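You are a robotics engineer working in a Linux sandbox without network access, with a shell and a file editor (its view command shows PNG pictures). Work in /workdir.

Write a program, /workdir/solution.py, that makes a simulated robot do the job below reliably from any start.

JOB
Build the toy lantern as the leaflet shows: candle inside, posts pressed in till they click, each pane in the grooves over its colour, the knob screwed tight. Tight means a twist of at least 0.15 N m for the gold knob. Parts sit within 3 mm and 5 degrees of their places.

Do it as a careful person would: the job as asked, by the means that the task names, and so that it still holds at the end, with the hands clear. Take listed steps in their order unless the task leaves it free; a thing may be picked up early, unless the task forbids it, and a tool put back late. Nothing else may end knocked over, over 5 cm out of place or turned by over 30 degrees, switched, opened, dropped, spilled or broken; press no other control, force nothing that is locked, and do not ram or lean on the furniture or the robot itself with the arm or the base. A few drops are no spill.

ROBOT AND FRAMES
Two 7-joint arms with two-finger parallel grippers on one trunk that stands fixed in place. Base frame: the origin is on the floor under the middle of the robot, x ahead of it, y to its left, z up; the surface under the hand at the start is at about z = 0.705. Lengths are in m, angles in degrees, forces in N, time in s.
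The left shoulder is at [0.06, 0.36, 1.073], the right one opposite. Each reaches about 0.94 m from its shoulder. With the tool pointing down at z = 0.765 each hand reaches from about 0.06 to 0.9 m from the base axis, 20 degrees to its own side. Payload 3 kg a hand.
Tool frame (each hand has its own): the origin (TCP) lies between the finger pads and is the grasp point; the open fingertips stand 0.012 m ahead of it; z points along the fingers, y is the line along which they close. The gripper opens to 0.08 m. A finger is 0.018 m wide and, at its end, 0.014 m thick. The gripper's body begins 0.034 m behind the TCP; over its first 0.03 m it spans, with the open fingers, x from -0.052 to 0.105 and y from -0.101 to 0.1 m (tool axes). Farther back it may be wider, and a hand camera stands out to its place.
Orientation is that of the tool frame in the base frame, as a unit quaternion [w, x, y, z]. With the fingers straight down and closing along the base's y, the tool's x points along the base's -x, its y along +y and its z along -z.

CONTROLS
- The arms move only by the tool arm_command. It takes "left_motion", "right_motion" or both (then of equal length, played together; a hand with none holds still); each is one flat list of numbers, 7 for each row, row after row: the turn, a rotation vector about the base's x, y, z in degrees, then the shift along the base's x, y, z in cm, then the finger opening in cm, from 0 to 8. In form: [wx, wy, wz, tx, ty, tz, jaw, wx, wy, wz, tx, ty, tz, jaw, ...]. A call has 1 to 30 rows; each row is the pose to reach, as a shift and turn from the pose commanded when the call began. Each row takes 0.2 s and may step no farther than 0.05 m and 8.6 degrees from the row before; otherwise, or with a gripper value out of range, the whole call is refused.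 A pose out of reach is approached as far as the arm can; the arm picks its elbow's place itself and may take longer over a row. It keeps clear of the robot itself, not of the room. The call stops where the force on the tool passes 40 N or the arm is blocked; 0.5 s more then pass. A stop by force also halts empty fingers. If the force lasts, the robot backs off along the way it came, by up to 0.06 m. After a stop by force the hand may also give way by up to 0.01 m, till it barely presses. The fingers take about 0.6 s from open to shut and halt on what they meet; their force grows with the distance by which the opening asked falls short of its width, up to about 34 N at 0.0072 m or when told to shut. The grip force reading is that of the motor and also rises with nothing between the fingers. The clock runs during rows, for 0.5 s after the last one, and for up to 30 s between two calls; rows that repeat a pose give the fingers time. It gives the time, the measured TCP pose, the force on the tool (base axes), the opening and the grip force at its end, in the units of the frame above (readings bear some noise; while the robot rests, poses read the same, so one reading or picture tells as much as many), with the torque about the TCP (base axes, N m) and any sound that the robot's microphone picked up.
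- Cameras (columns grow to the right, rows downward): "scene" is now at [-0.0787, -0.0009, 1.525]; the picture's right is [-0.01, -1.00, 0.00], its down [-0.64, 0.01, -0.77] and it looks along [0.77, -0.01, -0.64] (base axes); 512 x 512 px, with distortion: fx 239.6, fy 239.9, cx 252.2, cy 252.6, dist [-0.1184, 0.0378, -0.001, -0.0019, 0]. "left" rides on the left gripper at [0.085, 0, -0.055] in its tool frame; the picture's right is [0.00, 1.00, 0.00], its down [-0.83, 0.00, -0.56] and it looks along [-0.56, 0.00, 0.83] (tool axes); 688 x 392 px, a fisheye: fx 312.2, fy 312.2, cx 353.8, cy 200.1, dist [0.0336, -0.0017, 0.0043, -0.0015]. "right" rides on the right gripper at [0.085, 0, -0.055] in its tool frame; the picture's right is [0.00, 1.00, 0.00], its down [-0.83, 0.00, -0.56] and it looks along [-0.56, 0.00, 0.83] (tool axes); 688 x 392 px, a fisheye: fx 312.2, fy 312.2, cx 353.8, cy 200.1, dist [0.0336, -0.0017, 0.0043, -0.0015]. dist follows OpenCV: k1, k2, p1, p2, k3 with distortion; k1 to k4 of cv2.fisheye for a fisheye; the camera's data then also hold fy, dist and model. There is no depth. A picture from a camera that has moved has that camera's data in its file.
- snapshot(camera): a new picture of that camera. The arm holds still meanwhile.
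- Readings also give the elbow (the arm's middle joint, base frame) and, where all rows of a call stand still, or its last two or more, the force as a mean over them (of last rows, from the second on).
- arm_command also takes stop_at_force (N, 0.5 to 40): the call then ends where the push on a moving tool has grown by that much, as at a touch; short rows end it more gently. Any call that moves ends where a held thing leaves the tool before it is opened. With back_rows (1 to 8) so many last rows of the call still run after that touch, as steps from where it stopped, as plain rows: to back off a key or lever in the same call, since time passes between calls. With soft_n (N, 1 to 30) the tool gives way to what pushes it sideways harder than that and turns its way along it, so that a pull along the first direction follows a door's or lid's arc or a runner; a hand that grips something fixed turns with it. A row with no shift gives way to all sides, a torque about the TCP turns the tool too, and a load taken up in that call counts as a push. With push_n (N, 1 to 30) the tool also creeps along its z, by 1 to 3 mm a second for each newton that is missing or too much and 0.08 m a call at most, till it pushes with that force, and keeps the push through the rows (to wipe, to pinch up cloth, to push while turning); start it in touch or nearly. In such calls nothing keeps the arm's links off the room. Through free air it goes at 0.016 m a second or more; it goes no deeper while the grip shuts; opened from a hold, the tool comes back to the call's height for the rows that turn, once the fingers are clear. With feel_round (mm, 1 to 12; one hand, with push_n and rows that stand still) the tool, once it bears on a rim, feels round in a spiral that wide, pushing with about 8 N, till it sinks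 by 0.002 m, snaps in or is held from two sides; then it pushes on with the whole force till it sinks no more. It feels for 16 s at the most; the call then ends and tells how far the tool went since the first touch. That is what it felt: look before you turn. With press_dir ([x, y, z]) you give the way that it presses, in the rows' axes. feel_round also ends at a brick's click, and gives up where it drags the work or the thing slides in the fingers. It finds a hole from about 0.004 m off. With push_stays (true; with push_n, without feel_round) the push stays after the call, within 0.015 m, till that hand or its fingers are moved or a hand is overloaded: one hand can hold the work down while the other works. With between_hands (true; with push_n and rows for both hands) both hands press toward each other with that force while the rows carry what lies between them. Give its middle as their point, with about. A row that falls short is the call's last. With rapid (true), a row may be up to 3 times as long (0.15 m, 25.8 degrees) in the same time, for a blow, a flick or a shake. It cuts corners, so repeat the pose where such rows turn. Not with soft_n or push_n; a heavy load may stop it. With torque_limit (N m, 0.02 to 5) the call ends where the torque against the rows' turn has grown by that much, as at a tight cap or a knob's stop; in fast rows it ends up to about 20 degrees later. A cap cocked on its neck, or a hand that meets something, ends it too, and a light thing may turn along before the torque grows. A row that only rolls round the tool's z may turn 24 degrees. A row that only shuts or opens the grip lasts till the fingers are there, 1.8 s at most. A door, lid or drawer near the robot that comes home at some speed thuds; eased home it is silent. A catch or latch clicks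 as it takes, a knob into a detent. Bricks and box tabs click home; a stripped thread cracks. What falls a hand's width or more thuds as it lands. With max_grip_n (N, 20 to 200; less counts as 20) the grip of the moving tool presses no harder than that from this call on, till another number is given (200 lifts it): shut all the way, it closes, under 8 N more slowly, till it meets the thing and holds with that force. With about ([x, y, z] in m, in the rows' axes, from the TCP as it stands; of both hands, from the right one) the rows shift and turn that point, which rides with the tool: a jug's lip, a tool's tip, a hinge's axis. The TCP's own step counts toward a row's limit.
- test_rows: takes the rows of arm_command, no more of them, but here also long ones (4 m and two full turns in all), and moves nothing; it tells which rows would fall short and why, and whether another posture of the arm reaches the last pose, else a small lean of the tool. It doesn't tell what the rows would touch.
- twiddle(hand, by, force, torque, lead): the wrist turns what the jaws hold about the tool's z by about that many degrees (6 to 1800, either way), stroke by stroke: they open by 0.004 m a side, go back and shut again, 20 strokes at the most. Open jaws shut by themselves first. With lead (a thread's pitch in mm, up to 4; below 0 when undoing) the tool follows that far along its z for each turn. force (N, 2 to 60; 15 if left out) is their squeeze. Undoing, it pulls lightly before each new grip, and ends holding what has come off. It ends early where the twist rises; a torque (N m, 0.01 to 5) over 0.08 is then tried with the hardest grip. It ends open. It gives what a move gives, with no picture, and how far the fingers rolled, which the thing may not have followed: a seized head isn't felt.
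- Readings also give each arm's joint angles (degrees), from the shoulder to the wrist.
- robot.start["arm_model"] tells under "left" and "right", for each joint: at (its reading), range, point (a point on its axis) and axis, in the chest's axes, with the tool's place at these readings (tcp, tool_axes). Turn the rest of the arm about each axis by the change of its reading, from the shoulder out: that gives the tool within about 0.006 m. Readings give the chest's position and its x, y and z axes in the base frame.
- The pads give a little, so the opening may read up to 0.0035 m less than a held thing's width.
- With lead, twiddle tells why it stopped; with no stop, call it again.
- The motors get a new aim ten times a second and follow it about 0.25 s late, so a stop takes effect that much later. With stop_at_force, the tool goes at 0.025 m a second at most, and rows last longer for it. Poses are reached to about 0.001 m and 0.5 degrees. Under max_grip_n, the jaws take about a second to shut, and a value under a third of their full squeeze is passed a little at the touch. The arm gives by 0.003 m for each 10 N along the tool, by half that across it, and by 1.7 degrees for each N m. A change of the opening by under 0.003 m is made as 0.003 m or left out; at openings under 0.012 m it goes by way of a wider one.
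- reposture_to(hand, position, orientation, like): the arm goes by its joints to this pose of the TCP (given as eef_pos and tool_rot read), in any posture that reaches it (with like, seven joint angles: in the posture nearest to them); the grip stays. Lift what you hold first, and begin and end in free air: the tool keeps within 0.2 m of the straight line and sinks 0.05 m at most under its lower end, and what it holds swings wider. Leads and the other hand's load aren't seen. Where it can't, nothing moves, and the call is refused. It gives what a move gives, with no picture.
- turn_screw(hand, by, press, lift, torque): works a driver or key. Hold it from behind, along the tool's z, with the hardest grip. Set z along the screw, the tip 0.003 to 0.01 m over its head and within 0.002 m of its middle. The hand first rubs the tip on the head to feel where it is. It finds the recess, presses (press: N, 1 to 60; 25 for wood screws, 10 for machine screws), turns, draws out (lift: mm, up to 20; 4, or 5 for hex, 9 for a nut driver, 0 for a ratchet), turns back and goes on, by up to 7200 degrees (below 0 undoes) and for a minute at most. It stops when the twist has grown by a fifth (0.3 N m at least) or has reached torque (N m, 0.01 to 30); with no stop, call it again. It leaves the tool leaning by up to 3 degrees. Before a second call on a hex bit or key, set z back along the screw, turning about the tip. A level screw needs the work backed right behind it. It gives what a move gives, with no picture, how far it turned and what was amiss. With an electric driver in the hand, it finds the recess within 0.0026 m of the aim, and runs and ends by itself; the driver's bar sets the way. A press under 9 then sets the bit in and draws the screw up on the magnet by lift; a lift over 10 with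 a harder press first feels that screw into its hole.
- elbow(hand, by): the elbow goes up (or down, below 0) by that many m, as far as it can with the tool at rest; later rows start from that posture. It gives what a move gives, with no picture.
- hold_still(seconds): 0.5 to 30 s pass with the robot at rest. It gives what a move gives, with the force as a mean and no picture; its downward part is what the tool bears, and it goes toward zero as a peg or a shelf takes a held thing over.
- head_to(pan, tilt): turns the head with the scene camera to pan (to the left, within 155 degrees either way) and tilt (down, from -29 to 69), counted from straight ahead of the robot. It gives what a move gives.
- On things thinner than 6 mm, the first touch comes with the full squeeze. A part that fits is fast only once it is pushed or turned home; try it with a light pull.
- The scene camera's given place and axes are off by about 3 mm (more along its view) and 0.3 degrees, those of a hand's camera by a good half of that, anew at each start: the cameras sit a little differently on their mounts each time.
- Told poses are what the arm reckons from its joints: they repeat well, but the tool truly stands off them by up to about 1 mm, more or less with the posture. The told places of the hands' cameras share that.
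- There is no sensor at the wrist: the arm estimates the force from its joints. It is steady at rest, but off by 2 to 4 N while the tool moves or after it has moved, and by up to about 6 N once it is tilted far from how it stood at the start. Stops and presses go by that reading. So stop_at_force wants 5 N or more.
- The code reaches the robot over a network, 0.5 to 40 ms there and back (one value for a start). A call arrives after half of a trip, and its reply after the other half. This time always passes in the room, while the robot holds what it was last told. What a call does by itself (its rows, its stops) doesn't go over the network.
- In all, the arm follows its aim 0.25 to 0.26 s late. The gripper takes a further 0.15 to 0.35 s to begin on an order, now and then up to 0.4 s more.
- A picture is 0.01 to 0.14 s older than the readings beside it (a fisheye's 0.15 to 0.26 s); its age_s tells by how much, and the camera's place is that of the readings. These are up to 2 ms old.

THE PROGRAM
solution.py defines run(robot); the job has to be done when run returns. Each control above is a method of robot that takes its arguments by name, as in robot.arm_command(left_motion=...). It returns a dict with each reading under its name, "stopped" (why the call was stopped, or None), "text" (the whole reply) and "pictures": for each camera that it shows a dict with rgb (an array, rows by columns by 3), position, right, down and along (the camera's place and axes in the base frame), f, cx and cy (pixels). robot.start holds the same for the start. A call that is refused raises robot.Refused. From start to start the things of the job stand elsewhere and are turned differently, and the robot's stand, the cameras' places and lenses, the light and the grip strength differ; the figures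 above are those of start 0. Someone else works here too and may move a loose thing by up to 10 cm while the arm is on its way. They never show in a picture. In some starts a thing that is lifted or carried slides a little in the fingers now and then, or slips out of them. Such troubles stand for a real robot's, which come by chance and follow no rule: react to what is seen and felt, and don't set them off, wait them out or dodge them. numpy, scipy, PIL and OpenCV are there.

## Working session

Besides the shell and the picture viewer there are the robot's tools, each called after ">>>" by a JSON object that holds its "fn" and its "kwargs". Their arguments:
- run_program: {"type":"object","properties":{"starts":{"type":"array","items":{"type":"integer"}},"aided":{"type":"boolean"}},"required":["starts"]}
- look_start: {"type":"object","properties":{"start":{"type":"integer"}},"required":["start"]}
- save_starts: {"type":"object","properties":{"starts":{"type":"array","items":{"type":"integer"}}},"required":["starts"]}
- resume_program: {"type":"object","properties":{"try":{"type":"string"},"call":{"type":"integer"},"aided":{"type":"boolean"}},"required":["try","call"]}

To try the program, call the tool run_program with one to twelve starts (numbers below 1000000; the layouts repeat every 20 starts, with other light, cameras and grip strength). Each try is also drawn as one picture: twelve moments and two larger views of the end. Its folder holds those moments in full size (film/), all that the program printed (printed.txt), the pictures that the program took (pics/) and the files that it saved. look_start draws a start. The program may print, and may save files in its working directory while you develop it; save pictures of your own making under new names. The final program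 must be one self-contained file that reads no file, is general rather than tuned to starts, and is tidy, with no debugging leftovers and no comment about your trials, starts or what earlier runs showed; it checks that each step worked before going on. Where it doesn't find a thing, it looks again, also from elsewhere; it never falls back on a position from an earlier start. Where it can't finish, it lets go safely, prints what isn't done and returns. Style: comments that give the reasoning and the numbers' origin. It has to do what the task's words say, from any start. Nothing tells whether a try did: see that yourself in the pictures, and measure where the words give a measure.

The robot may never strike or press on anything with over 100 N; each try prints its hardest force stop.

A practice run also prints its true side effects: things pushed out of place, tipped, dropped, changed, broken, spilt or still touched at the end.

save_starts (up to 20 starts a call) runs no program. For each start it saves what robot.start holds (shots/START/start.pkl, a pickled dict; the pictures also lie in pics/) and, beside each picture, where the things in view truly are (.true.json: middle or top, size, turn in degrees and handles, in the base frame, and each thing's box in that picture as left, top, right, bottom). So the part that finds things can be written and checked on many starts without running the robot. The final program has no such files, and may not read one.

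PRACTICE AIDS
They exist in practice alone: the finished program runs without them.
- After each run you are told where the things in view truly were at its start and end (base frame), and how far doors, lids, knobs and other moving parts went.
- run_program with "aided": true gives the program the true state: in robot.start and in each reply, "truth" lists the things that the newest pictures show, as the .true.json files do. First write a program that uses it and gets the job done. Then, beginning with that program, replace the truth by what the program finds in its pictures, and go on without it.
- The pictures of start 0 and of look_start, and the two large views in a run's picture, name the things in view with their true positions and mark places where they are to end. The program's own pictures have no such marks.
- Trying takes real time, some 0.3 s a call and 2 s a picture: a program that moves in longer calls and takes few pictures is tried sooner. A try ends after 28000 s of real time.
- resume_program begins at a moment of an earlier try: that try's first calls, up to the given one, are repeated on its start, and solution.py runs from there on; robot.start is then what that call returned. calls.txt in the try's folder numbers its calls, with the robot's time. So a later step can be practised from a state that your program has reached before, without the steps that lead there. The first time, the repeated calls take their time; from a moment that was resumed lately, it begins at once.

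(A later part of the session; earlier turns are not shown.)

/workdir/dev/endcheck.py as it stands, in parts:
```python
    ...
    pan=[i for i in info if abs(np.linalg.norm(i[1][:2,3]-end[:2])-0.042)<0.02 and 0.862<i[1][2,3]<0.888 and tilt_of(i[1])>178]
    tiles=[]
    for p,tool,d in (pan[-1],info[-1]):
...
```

```bash
cd /workdir; ls runs/063_start607 runs/063_start607/film; cat runs/063_start607/printed.txt; wc -l runs/063_start607/calls.txt; cut -c1-200 runs/063_start607/calls.txt | head -150
```

```text
runs/063_start607:
calls.txt
film
film.png
pics
printed.txt
solution.py

runs/063_start607/film:
00_0s.png
01_16s.png
02_40s.png
03_81s.png
04_108s.png
05_154s.png
06_216s.png
07_277s.png
08_349s.png
09_411s.png
10_510s.png
11_596s.png
The candle slipped out of the fingers.
The candle is not seen in its place: looking for it.
The candle can't be gripped where it is: trying to draw it clear.
The candle can't be gripped where it is: trying to draw it clear.
Looking for the candle again.
The candle is set down again.
The candle is set down again.
The candle is set down again.
The candle is set down again.
The candle is set down again.
The candle is set down again.
The candle is set down again.
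The candle is set down again.
Not finished: the candle doesn't stay in the fingers or won't go into its place. Not built in: candle, post, post, post, post, red pane, red pane, yellow pane, yellow pane, square roof, bead, round roof, knob.
456 runs/063_start607/calls.txt
1 0.1 s test_rows
2 2.7 s arm_command
3 2.7 s test_rows
4 5.0 s arm_command
5 5.0 s snapshot
6 5.1 s test_rows
7 7.4 s arm_command
8 7.4 s snapshot
9 7.5 s test_rows
10 10.2 s arm_command
11 10.2 s snapshot
12 10.2 s test_rows
13 12.3 s arm_command
14 12.3 s snapshot
15 12.4 s test_rows
16 15.9 s arm_command
17 15.9 s snapshot
18 15.9 s test_rows
19 18.2 s arm_command
20 18.2 s snapshot
21 18.2 s test_rows
22 21.0 s arm_command
23 21.0 s snapshot
24 21.0 s test_rows
25 23.1 s arm_command
26 23.1 s snapshot
27 24.7 s test_rows
28 27.8 s arm_command
29 27.8 s snapshot
30 27.9 s test_rows
31 30.2 s arm_command
32 30.2 s snapshot
33 30.2 s test_rows
34 33.7 s arm_command
35 33.7 s snapshot
36 34.0 s test_rows
37 36.5 s arm_command
38 36.5 s test_rows
39 40.5 s arm_command
40 40.5 s snapshot
41 40.5 s test_rows
42 42.8 s arm_command
43 42.8 s snapshot
44 42.8 s test_rows
45 46.4 s arm_command
46 46.4 s snapshot
47 73.8 s test_rows
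48 76.6 s arm_command
49 76.6 s snapshot
50 76.7 s test_rows
51 78.2 s arm_command
52 80.9 s arm_command
53 83.6 s arm_command
54 83.6 s snapshot
55 84.7 s arm_command
56 87.4 s arm_command
57 89.1 s arm_command
58 90.4 s arm_command
59 90.5 s test_rows
60 92.0 s arm_command
61 93.3 s arm_command
62 93.3 s test_rows
63 95.3 s arm_command
64 95.3 s test_rows
65 98.1 s arm_command
66 98.1 s snapshot
67 98.1 s test_rows
68 100.4 s arm_command
69 100.4 s snapshot
70 100.5 s test_rows
71 103.2 s arm_command
72 103.2 s snapshot
73 103.2 s test_rows
74 105.5 s arm_command
75 105.5 s snapshot
76 105.6 s test_rows
77 108.3 s arm_command
78 108.3 s snapshot
79 108.3 s test_rows
80 110.4 s arm_command
81 110.4 s snapshot
82 110.5 s test_rows
83 113.2 s arm_command
84 113.2 s snapshot
85 113.2 s test_rows
86 115.3 s arm_command
87 115.3 s snapshot
88 145.3 s test_rows
89 148.9 s arm_command
90 148.9 s snapshot
91 148.9 s test_rows
92 151.6 s arm_command
93 151.7 s snapshot
94 151.7 s test_rows
95 154.4 s arm_command
96 154.4 s snapshot
97 155.4 s test_rows
98 160.7 s arm_command
99 160.7 s test_rows
100 161.5 s test_rows
101 167.6 s arm_command
102 171.5 s arm_command
103 171.5 s test_rows
104 172.4 s arm_command
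105 175.5 s arm_command
106 178.5 s arm_command
107 204.1 s arm_command
108 205.2 s arm_command
109 206.7 s arm_command
110 208.2 s arm_command
111 209.8 s arm_command
112 211.3 s arm_command
113 212.8 s arm_command
114 214.3 s arm_command
115 215.8 s arm_command
116 216.8 s arm_command
117 216.8 s test_rows
118 220.1 s arm_command
119 223.4 s arm_command
120 223.4 s test_rows
121 226.9 s arm_command
122 226.9 s snapshot
123 227.0 s test_rows
124 229.3 s arm_command
125 229.3 s snapshot
126 229.3 s test_rows
127 232.1 s arm_command
128 232.1 s snapshot
129 232.1 s test_rows
130 234.2 s arm_command
131 234.2 s snapshot
132 234.2 s test_rows
133 235.8 s arm_command
134 235.8 s test_rows
135 239.3 s arm_command
136 239.3 s snapshot
137 239.3 s test_rows
138 241.4 s arm_command
139 241.4 s snapshot
140 241.5 s test_rows
141 244.2 s arm_command
142 244.2 s snapshot
143 244.2 s test_rows
144 246.5 s arm_command
145 246.5 s snapshot
146 276.6 s test_rows
147 280.1 s arm_command
148 280.1 s snapshot
149 280.1 s test_rows
150 282.8 s arm_command
```

```bash
cd /workdir && sed -i 's/    tiles=\[\]/    if not pan: print("no pane look", run); continue\n    tiles=[]/' dev/endcheck.py && python3 dev/endcheck.py 063 /tmp/end.png
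```

```text
(no output)
```

View /workdir/runs/063_start607/film.png

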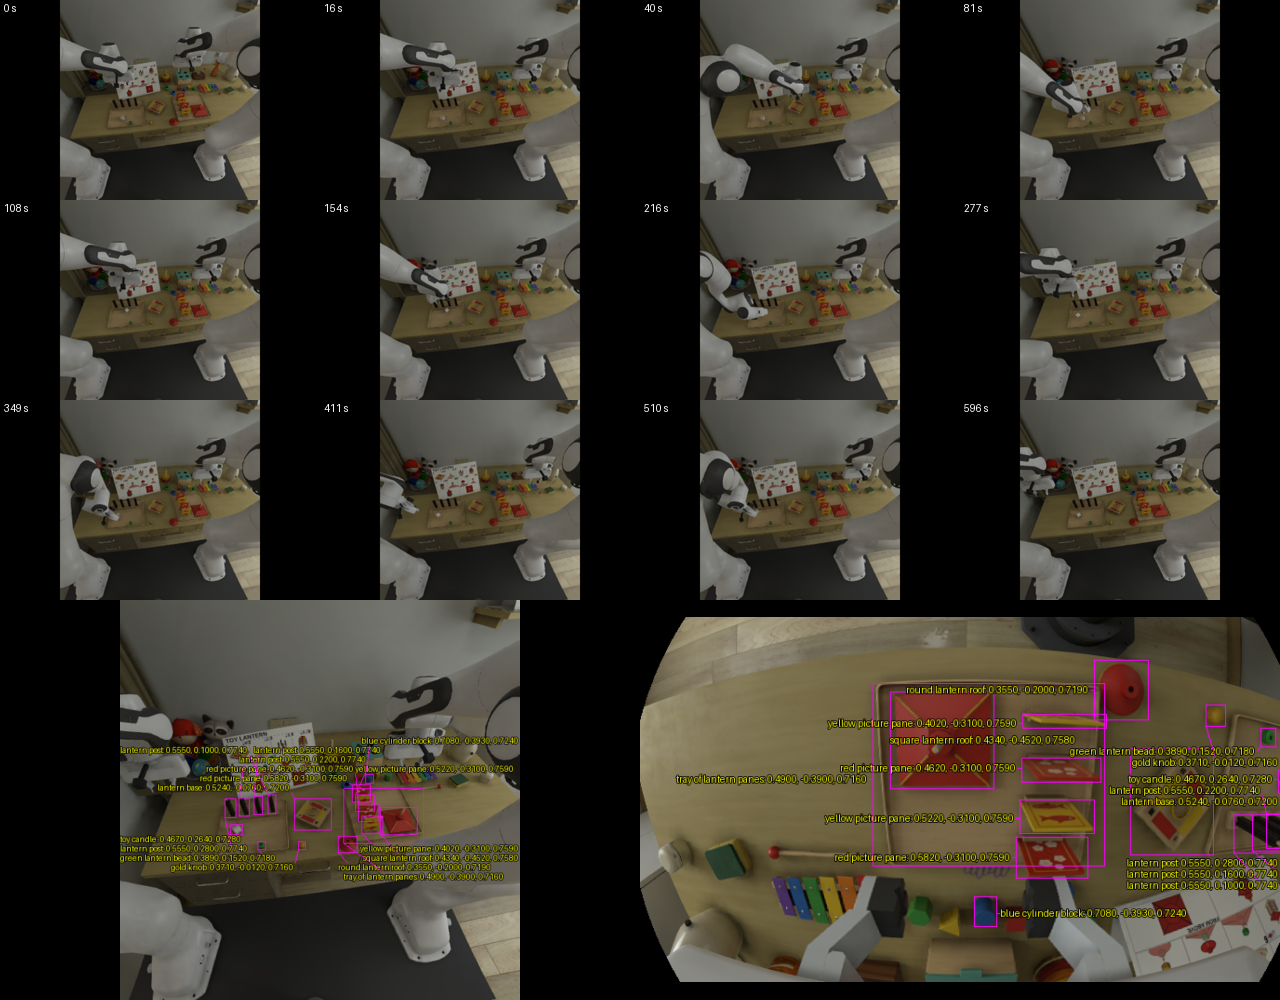

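View /tmp/end.png

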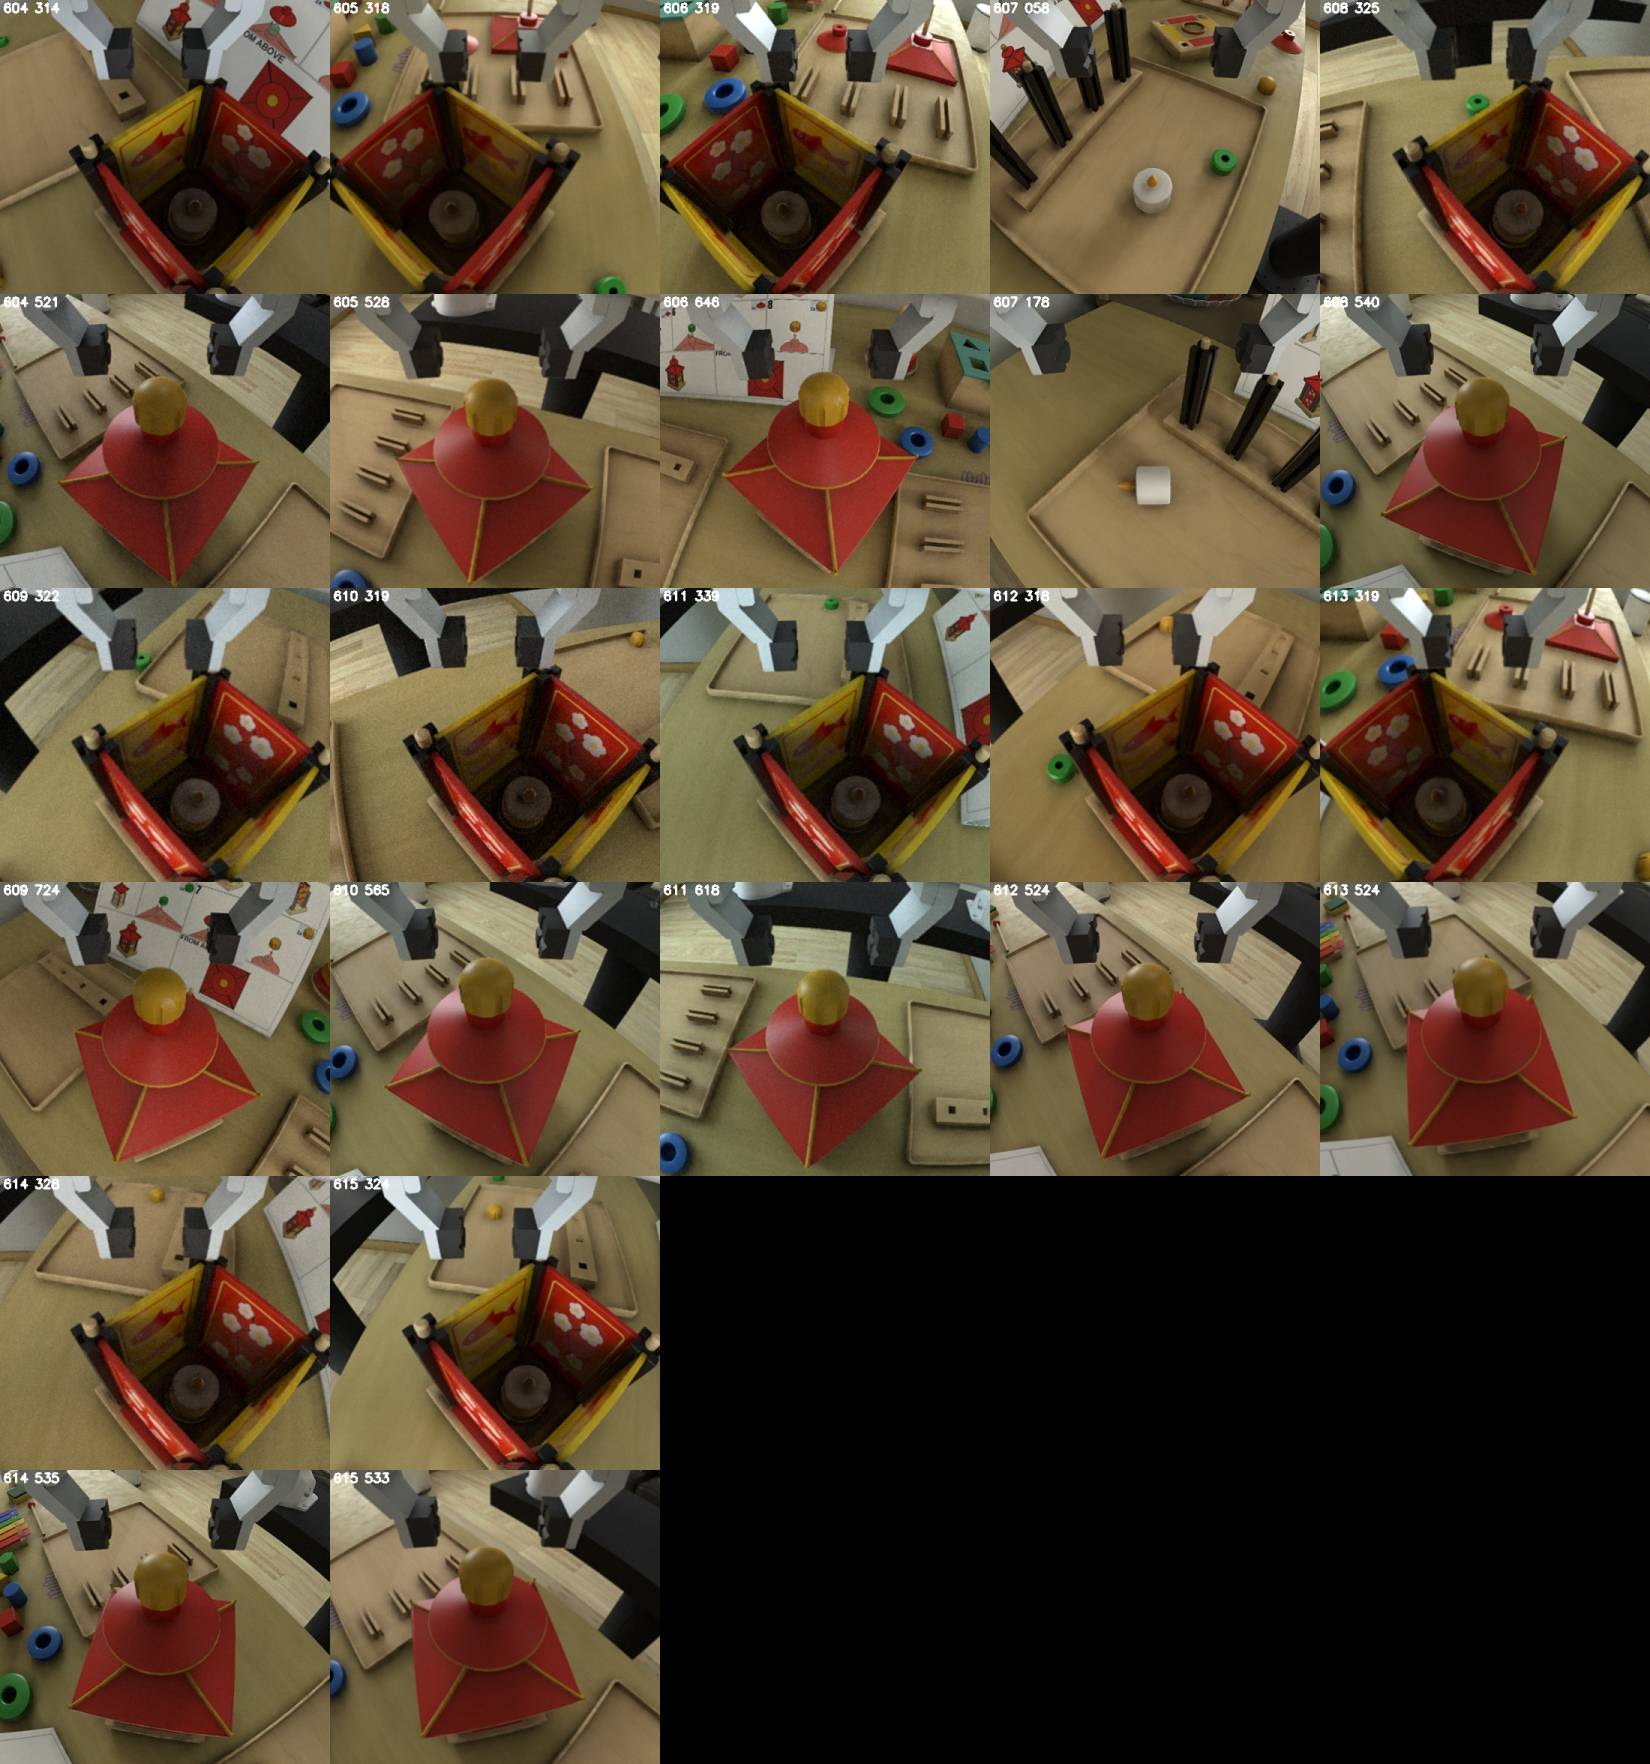

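```bash
cd /workdir && sed -n 150,456p runs/063_start607/calls.txt | awk '{printf "%s:%s:%s ", $1,$2,substr($4,1,4)} END{print ""}' | fold -w 220; grep -n "def \|^class " src/e_job.py
```

```text
150:282.8:arm_ 151:282.8:snap 152:282.9:test 153:285.6:arm_ 154:285.6:snap 155:286.5:test 156:291.0:arm_ 157:291.0:test 158:292.1:arm_ 159:295.4:arm_ 160:298.8:arm_ 161:299.7:arm_ 162:301.8:arm_ 163:303.5:arm_ 164:304.8:
arm_ 165:304.8:test 166:306.5:arm_ 167:306.5:test 168:306.5:test 169:310.5:arm_ 170:310.6:test 171:310.6:test 172:310.6:test 173:311.3:arm_ 174:311.3:test 175:311.4:test 176:311.4:test 177:312.1:arm_ 178:312.1:test 179:3
12.1:test 180:312.1:test 181:312.9:arm_ 182:312.9:test 183:312.9:test 184:312.9:test 185:313.6:arm_ 186:313.7:test 187:313.7:test 188:318.2:arm_ 189:321.2:arm_ 190:322.3:arm_ 191:323.4:arm_ 192:325.9:arm_ 193:326.7:test 
194:330.4:arm_ 195:330.4:test 196:330.4:test 197:332.1:arm_ 198:332.1:test 199:332.9:test 200:336.6:arm_ 201:336.6:test 202:337.7:arm_ 203:341.1:arm_ 204:344.4:arm_ 205:345.3:arm_ 206:347.4:arm_ 207:349.1:arm_ 208:350.4:
arm_ 209:350.4:test 210:352.1:arm_ 211:352.1:test 212:352.1:test 213:356.1:arm_ 214:356.1:test 215:356.1:test 216:356.1:test 217:356.8:arm_ 218:356.9:test 219:356.9:test 220:356.9:test 221:357.6:arm_ 222:357.6:test 223:3
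57.6:test 224:357.7:test 225:358.4:arm_ 226:358.4:test 227:358.4:test 228:358.4:test 229:359.1:arm_ 230:359.2:test 231:359.2:test 232:363.7:arm_ 233:366.8:arm_ 234:368.2:arm_ 235:369.4:arm_ 236:371.9:arm_ 237:372.6:test 
238:374.9:arm_ 239:374.9:test 240:376.1:arm_ 241:379.4:arm_ 242:382.7:arm_ 243:383.7:arm_ 244:385.8:arm_ 245:387.4:arm_ 246:388.7:arm_ 247:388.8:test 248:388.8:test 249:392.7:arm_ 250:392.7:test 251:392.8:test 252:392.8:
test 253:393.5:arm_ 254:393.5:test 255:393.5:test 256:393.6:test 257:394.3:arm_ 258:394.3:test 259:394.3:test 260:394.3:test 261:395.0:arm_ 262:395.1:test 263:395.1:test 264:395.1:test 265:396.0:arm_ 266:396.0:test 267:3
96.0:test 268:400.3:arm_ 269:403.4:arm_ 270:404.5:arm_ 271:405.4:arm_ 272:407.9:arm_ 273:408.7:test 274:411.0:arm_ 275:411.0:test 276:412.1:arm_ 277:415.5:arm_ 278:418.8:arm_ 279:419.7:arm_ 280:421.8:arm_ 281:423.5:arm_ 
282:424.8:arm_ 283:424.8:test 284:424.8:test 285:428.7:arm_ 286:428.8:test 287:428.8:test 288:428.8:test 289:429.5:arm_ 290:429.5:test 291:429.6:test 292:429.6:test 293:430.3:arm_ 294:430.3:test 295:430.4:test 296:430.4:
test 297:431.1:arm_ 298:431.1:test 299:431.2:test 300:431.2:test 301:431.9:arm_ 302:431.9:test 303:431.9:test 304:436.4:arm_ 305:439.4:arm_ 306:440.5:arm_ 307:441.5:arm_ 308:444.0:arm_ 309:444.9:test 310:447.2:arm_ 311:4
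47.2:test 312:448.3:arm_ 313:451.6:arm_ 314:454.9:arm_ 315:455.9:arm_ 316:458.0:arm_ 317:459.6:arm_ 318:460.9:arm_ 319:461.0:test 320:461.0:test 321:464.9:arm_ 322:464.9:test 323:465.0:test 324:465.0:test 325:465.7:arm_ 
326:465.7:test 327:465.8:test 328:465.8:test 329:466.5:arm_ 330:466.5:test 331:466.6:test 332:466.6:test 333:467.3:arm_ 334:467.3:test 335:467.4:test 336:467.4:test 337:468.1:arm_ 338:468.1:test 339:468.1:test 340:472.6:
arm_ 341:475.6:arm_ 342:476.8:arm_ 343:478.1:arm_ 344:480.6:arm_ 345:481.6:test 346:483.9:arm_ 347:483.9:test 348:485.0:arm_ 349:488.4:arm_ 350:491.7:arm_ 351:492.6:arm_ 352:494.7:arm_ 353:496.6:arm_ 354:497.9:arm_ 355:4
97.9:test 356:497.9:test 357:501.9:arm_ 358:501.9:test 359:501.9:test 360:501.9:test 361:502.6:arm_ 362:502.6:test 363:502.7:test 364:502.7:test 365:503.4:arm_ 366:503.4:test 367:503.5:test 368:503.5:test 369:504.2:arm_ 
370:504.2:test 371:504.3:test 372:504.3:test 373:505.0:arm_ 374:505.0:test 375:505.0:test 376:509.6:arm_ 377:512.6:arm_ 378:513.7:arm_ 379:514.8:arm_ 380:517.4:arm_ 381:518.2:test 382:520.6:arm_ 383:520.6:test 384:521.7:
arm_ 385:525.0:arm_ 386:528.3:arm_ 387:529.3:arm_ 388:531.4:arm_ 389:533.0:arm_ 390:534.3:arm_ 391:534.4:test 392:534.4:test 393:538.5:arm_ 394:538.5:test 395:538.5:test 396:538.5:test 397:539.2:arm_ 398:539.2:test 399:5
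39.3:test 400:539.3:test 401:540.0:arm_ 402:540.0:test 403:540.1:test 404:540.1:test 405:540.8:arm_ 406:540.8:test 407:540.9:test 408:540.9:test 409:541.6:arm_ 410:541.6:test 411:541.6:test 412:546.1:arm_ 413:549.2:arm_ 
414:550.3:arm_ 415:551.4:arm_ 416:553.9:arm_ 417:554.9:test 418:557.3:arm_ 419:557.3:test 420:558.4:arm_ 421:561.7:arm_ 422:565.1:arm_ 423:566.0:arm_ 424:568.1:arm_ 425:569.8:arm_ 426:571.1:arm_ 427:571.1:test 428:571.1:
test 429:575.0:arm_ 430:575.1:test 431:575.1:test 432:575.1:test 433:575.9:arm_ 434:575.9:test 435:575.9:test 436:575.9:test 437:576.6:arm_ 438:576.6:test 439:576.7:test 440:576.7:test 441:577.4:arm_ 442:577.5:test 443:5
77.5:test 444:577.5:test 445:578.2:arm_ 446:578.2:test 447:578.2:test 448:582.8:arm_ 449:585.9:arm_ 450:587.3:arm_ 451:588.4:arm_ 452:591.0:arm_ 453:591.0:test 454:594.7:arm_ 455:594.7:test 456:596.4:arm_ 
16:class Job:
17:    def __init__(self, robot):
27:    def other(self, hand):
30:    def cruise(self, hand, tool):
38:    def fly(self, hand, target, rest=0):
44:    def park(self, hand, aside=0.42, height=SURVEY_Z):
52:    def travel(self, hand, target, rest=SETTLE):
67:    def pictures(self, hand, tools):
76:    def survey(self, attempt=0):
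89:    def find_lantern(self):
97:    def look_again(self, attempt=0):
109:    def study(self, part):
122:    def begin(self):
147:    def see_lantern(self, view, shape, shift, others=()):
157:    def see_grip(self, hand, view):
178:    def fetch(self, kind, place):
203:    def lift(self, hand, place):
216:    def drag_clear(self, part, place):
241:    def choose_seat(self, hand, grasp, grip, place, relief):
250:    def choose_grasp(self, parts, place):
257:        def seat_trouble(hand, grasp):
274:    def sight(self, hand, grasp):
301:    def hover(self, hand, grasp):
309:    def grip(self, hand, grasp):
331:    def hand_on(self, giver, place):
364:    def spare_place(self, hand):
369:        def awkwardness(spot):
380:    def put_back(self, hand):
392:    def let_go(self, hand):
401:    def aim(self, hand, place):
412:            def seated():
436:    def enter(self, hand, seated):
454:    def press_home(self, hand, seated):
472:    def holds_fast(self, hand, seated):
490:    def put_in(self, hand, place):
507:    def take_again(self, kind, place):
523:    def start_thread(self, hand, seated):
528:    def screw(self, hand):
543:    def regrip(self, hand, seated):
555:    def tighten(self, hand, seated, zero, push):
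580:    def inspect(self, hand, kind, place):
603:    def trace(self, hand, kind, place):
615:    def work_on(self, hand, place, gap, spiral):
626:    def build_in(self):
657:    def build(self):
662:    def clear_away(self):
671:def run(robot):
```

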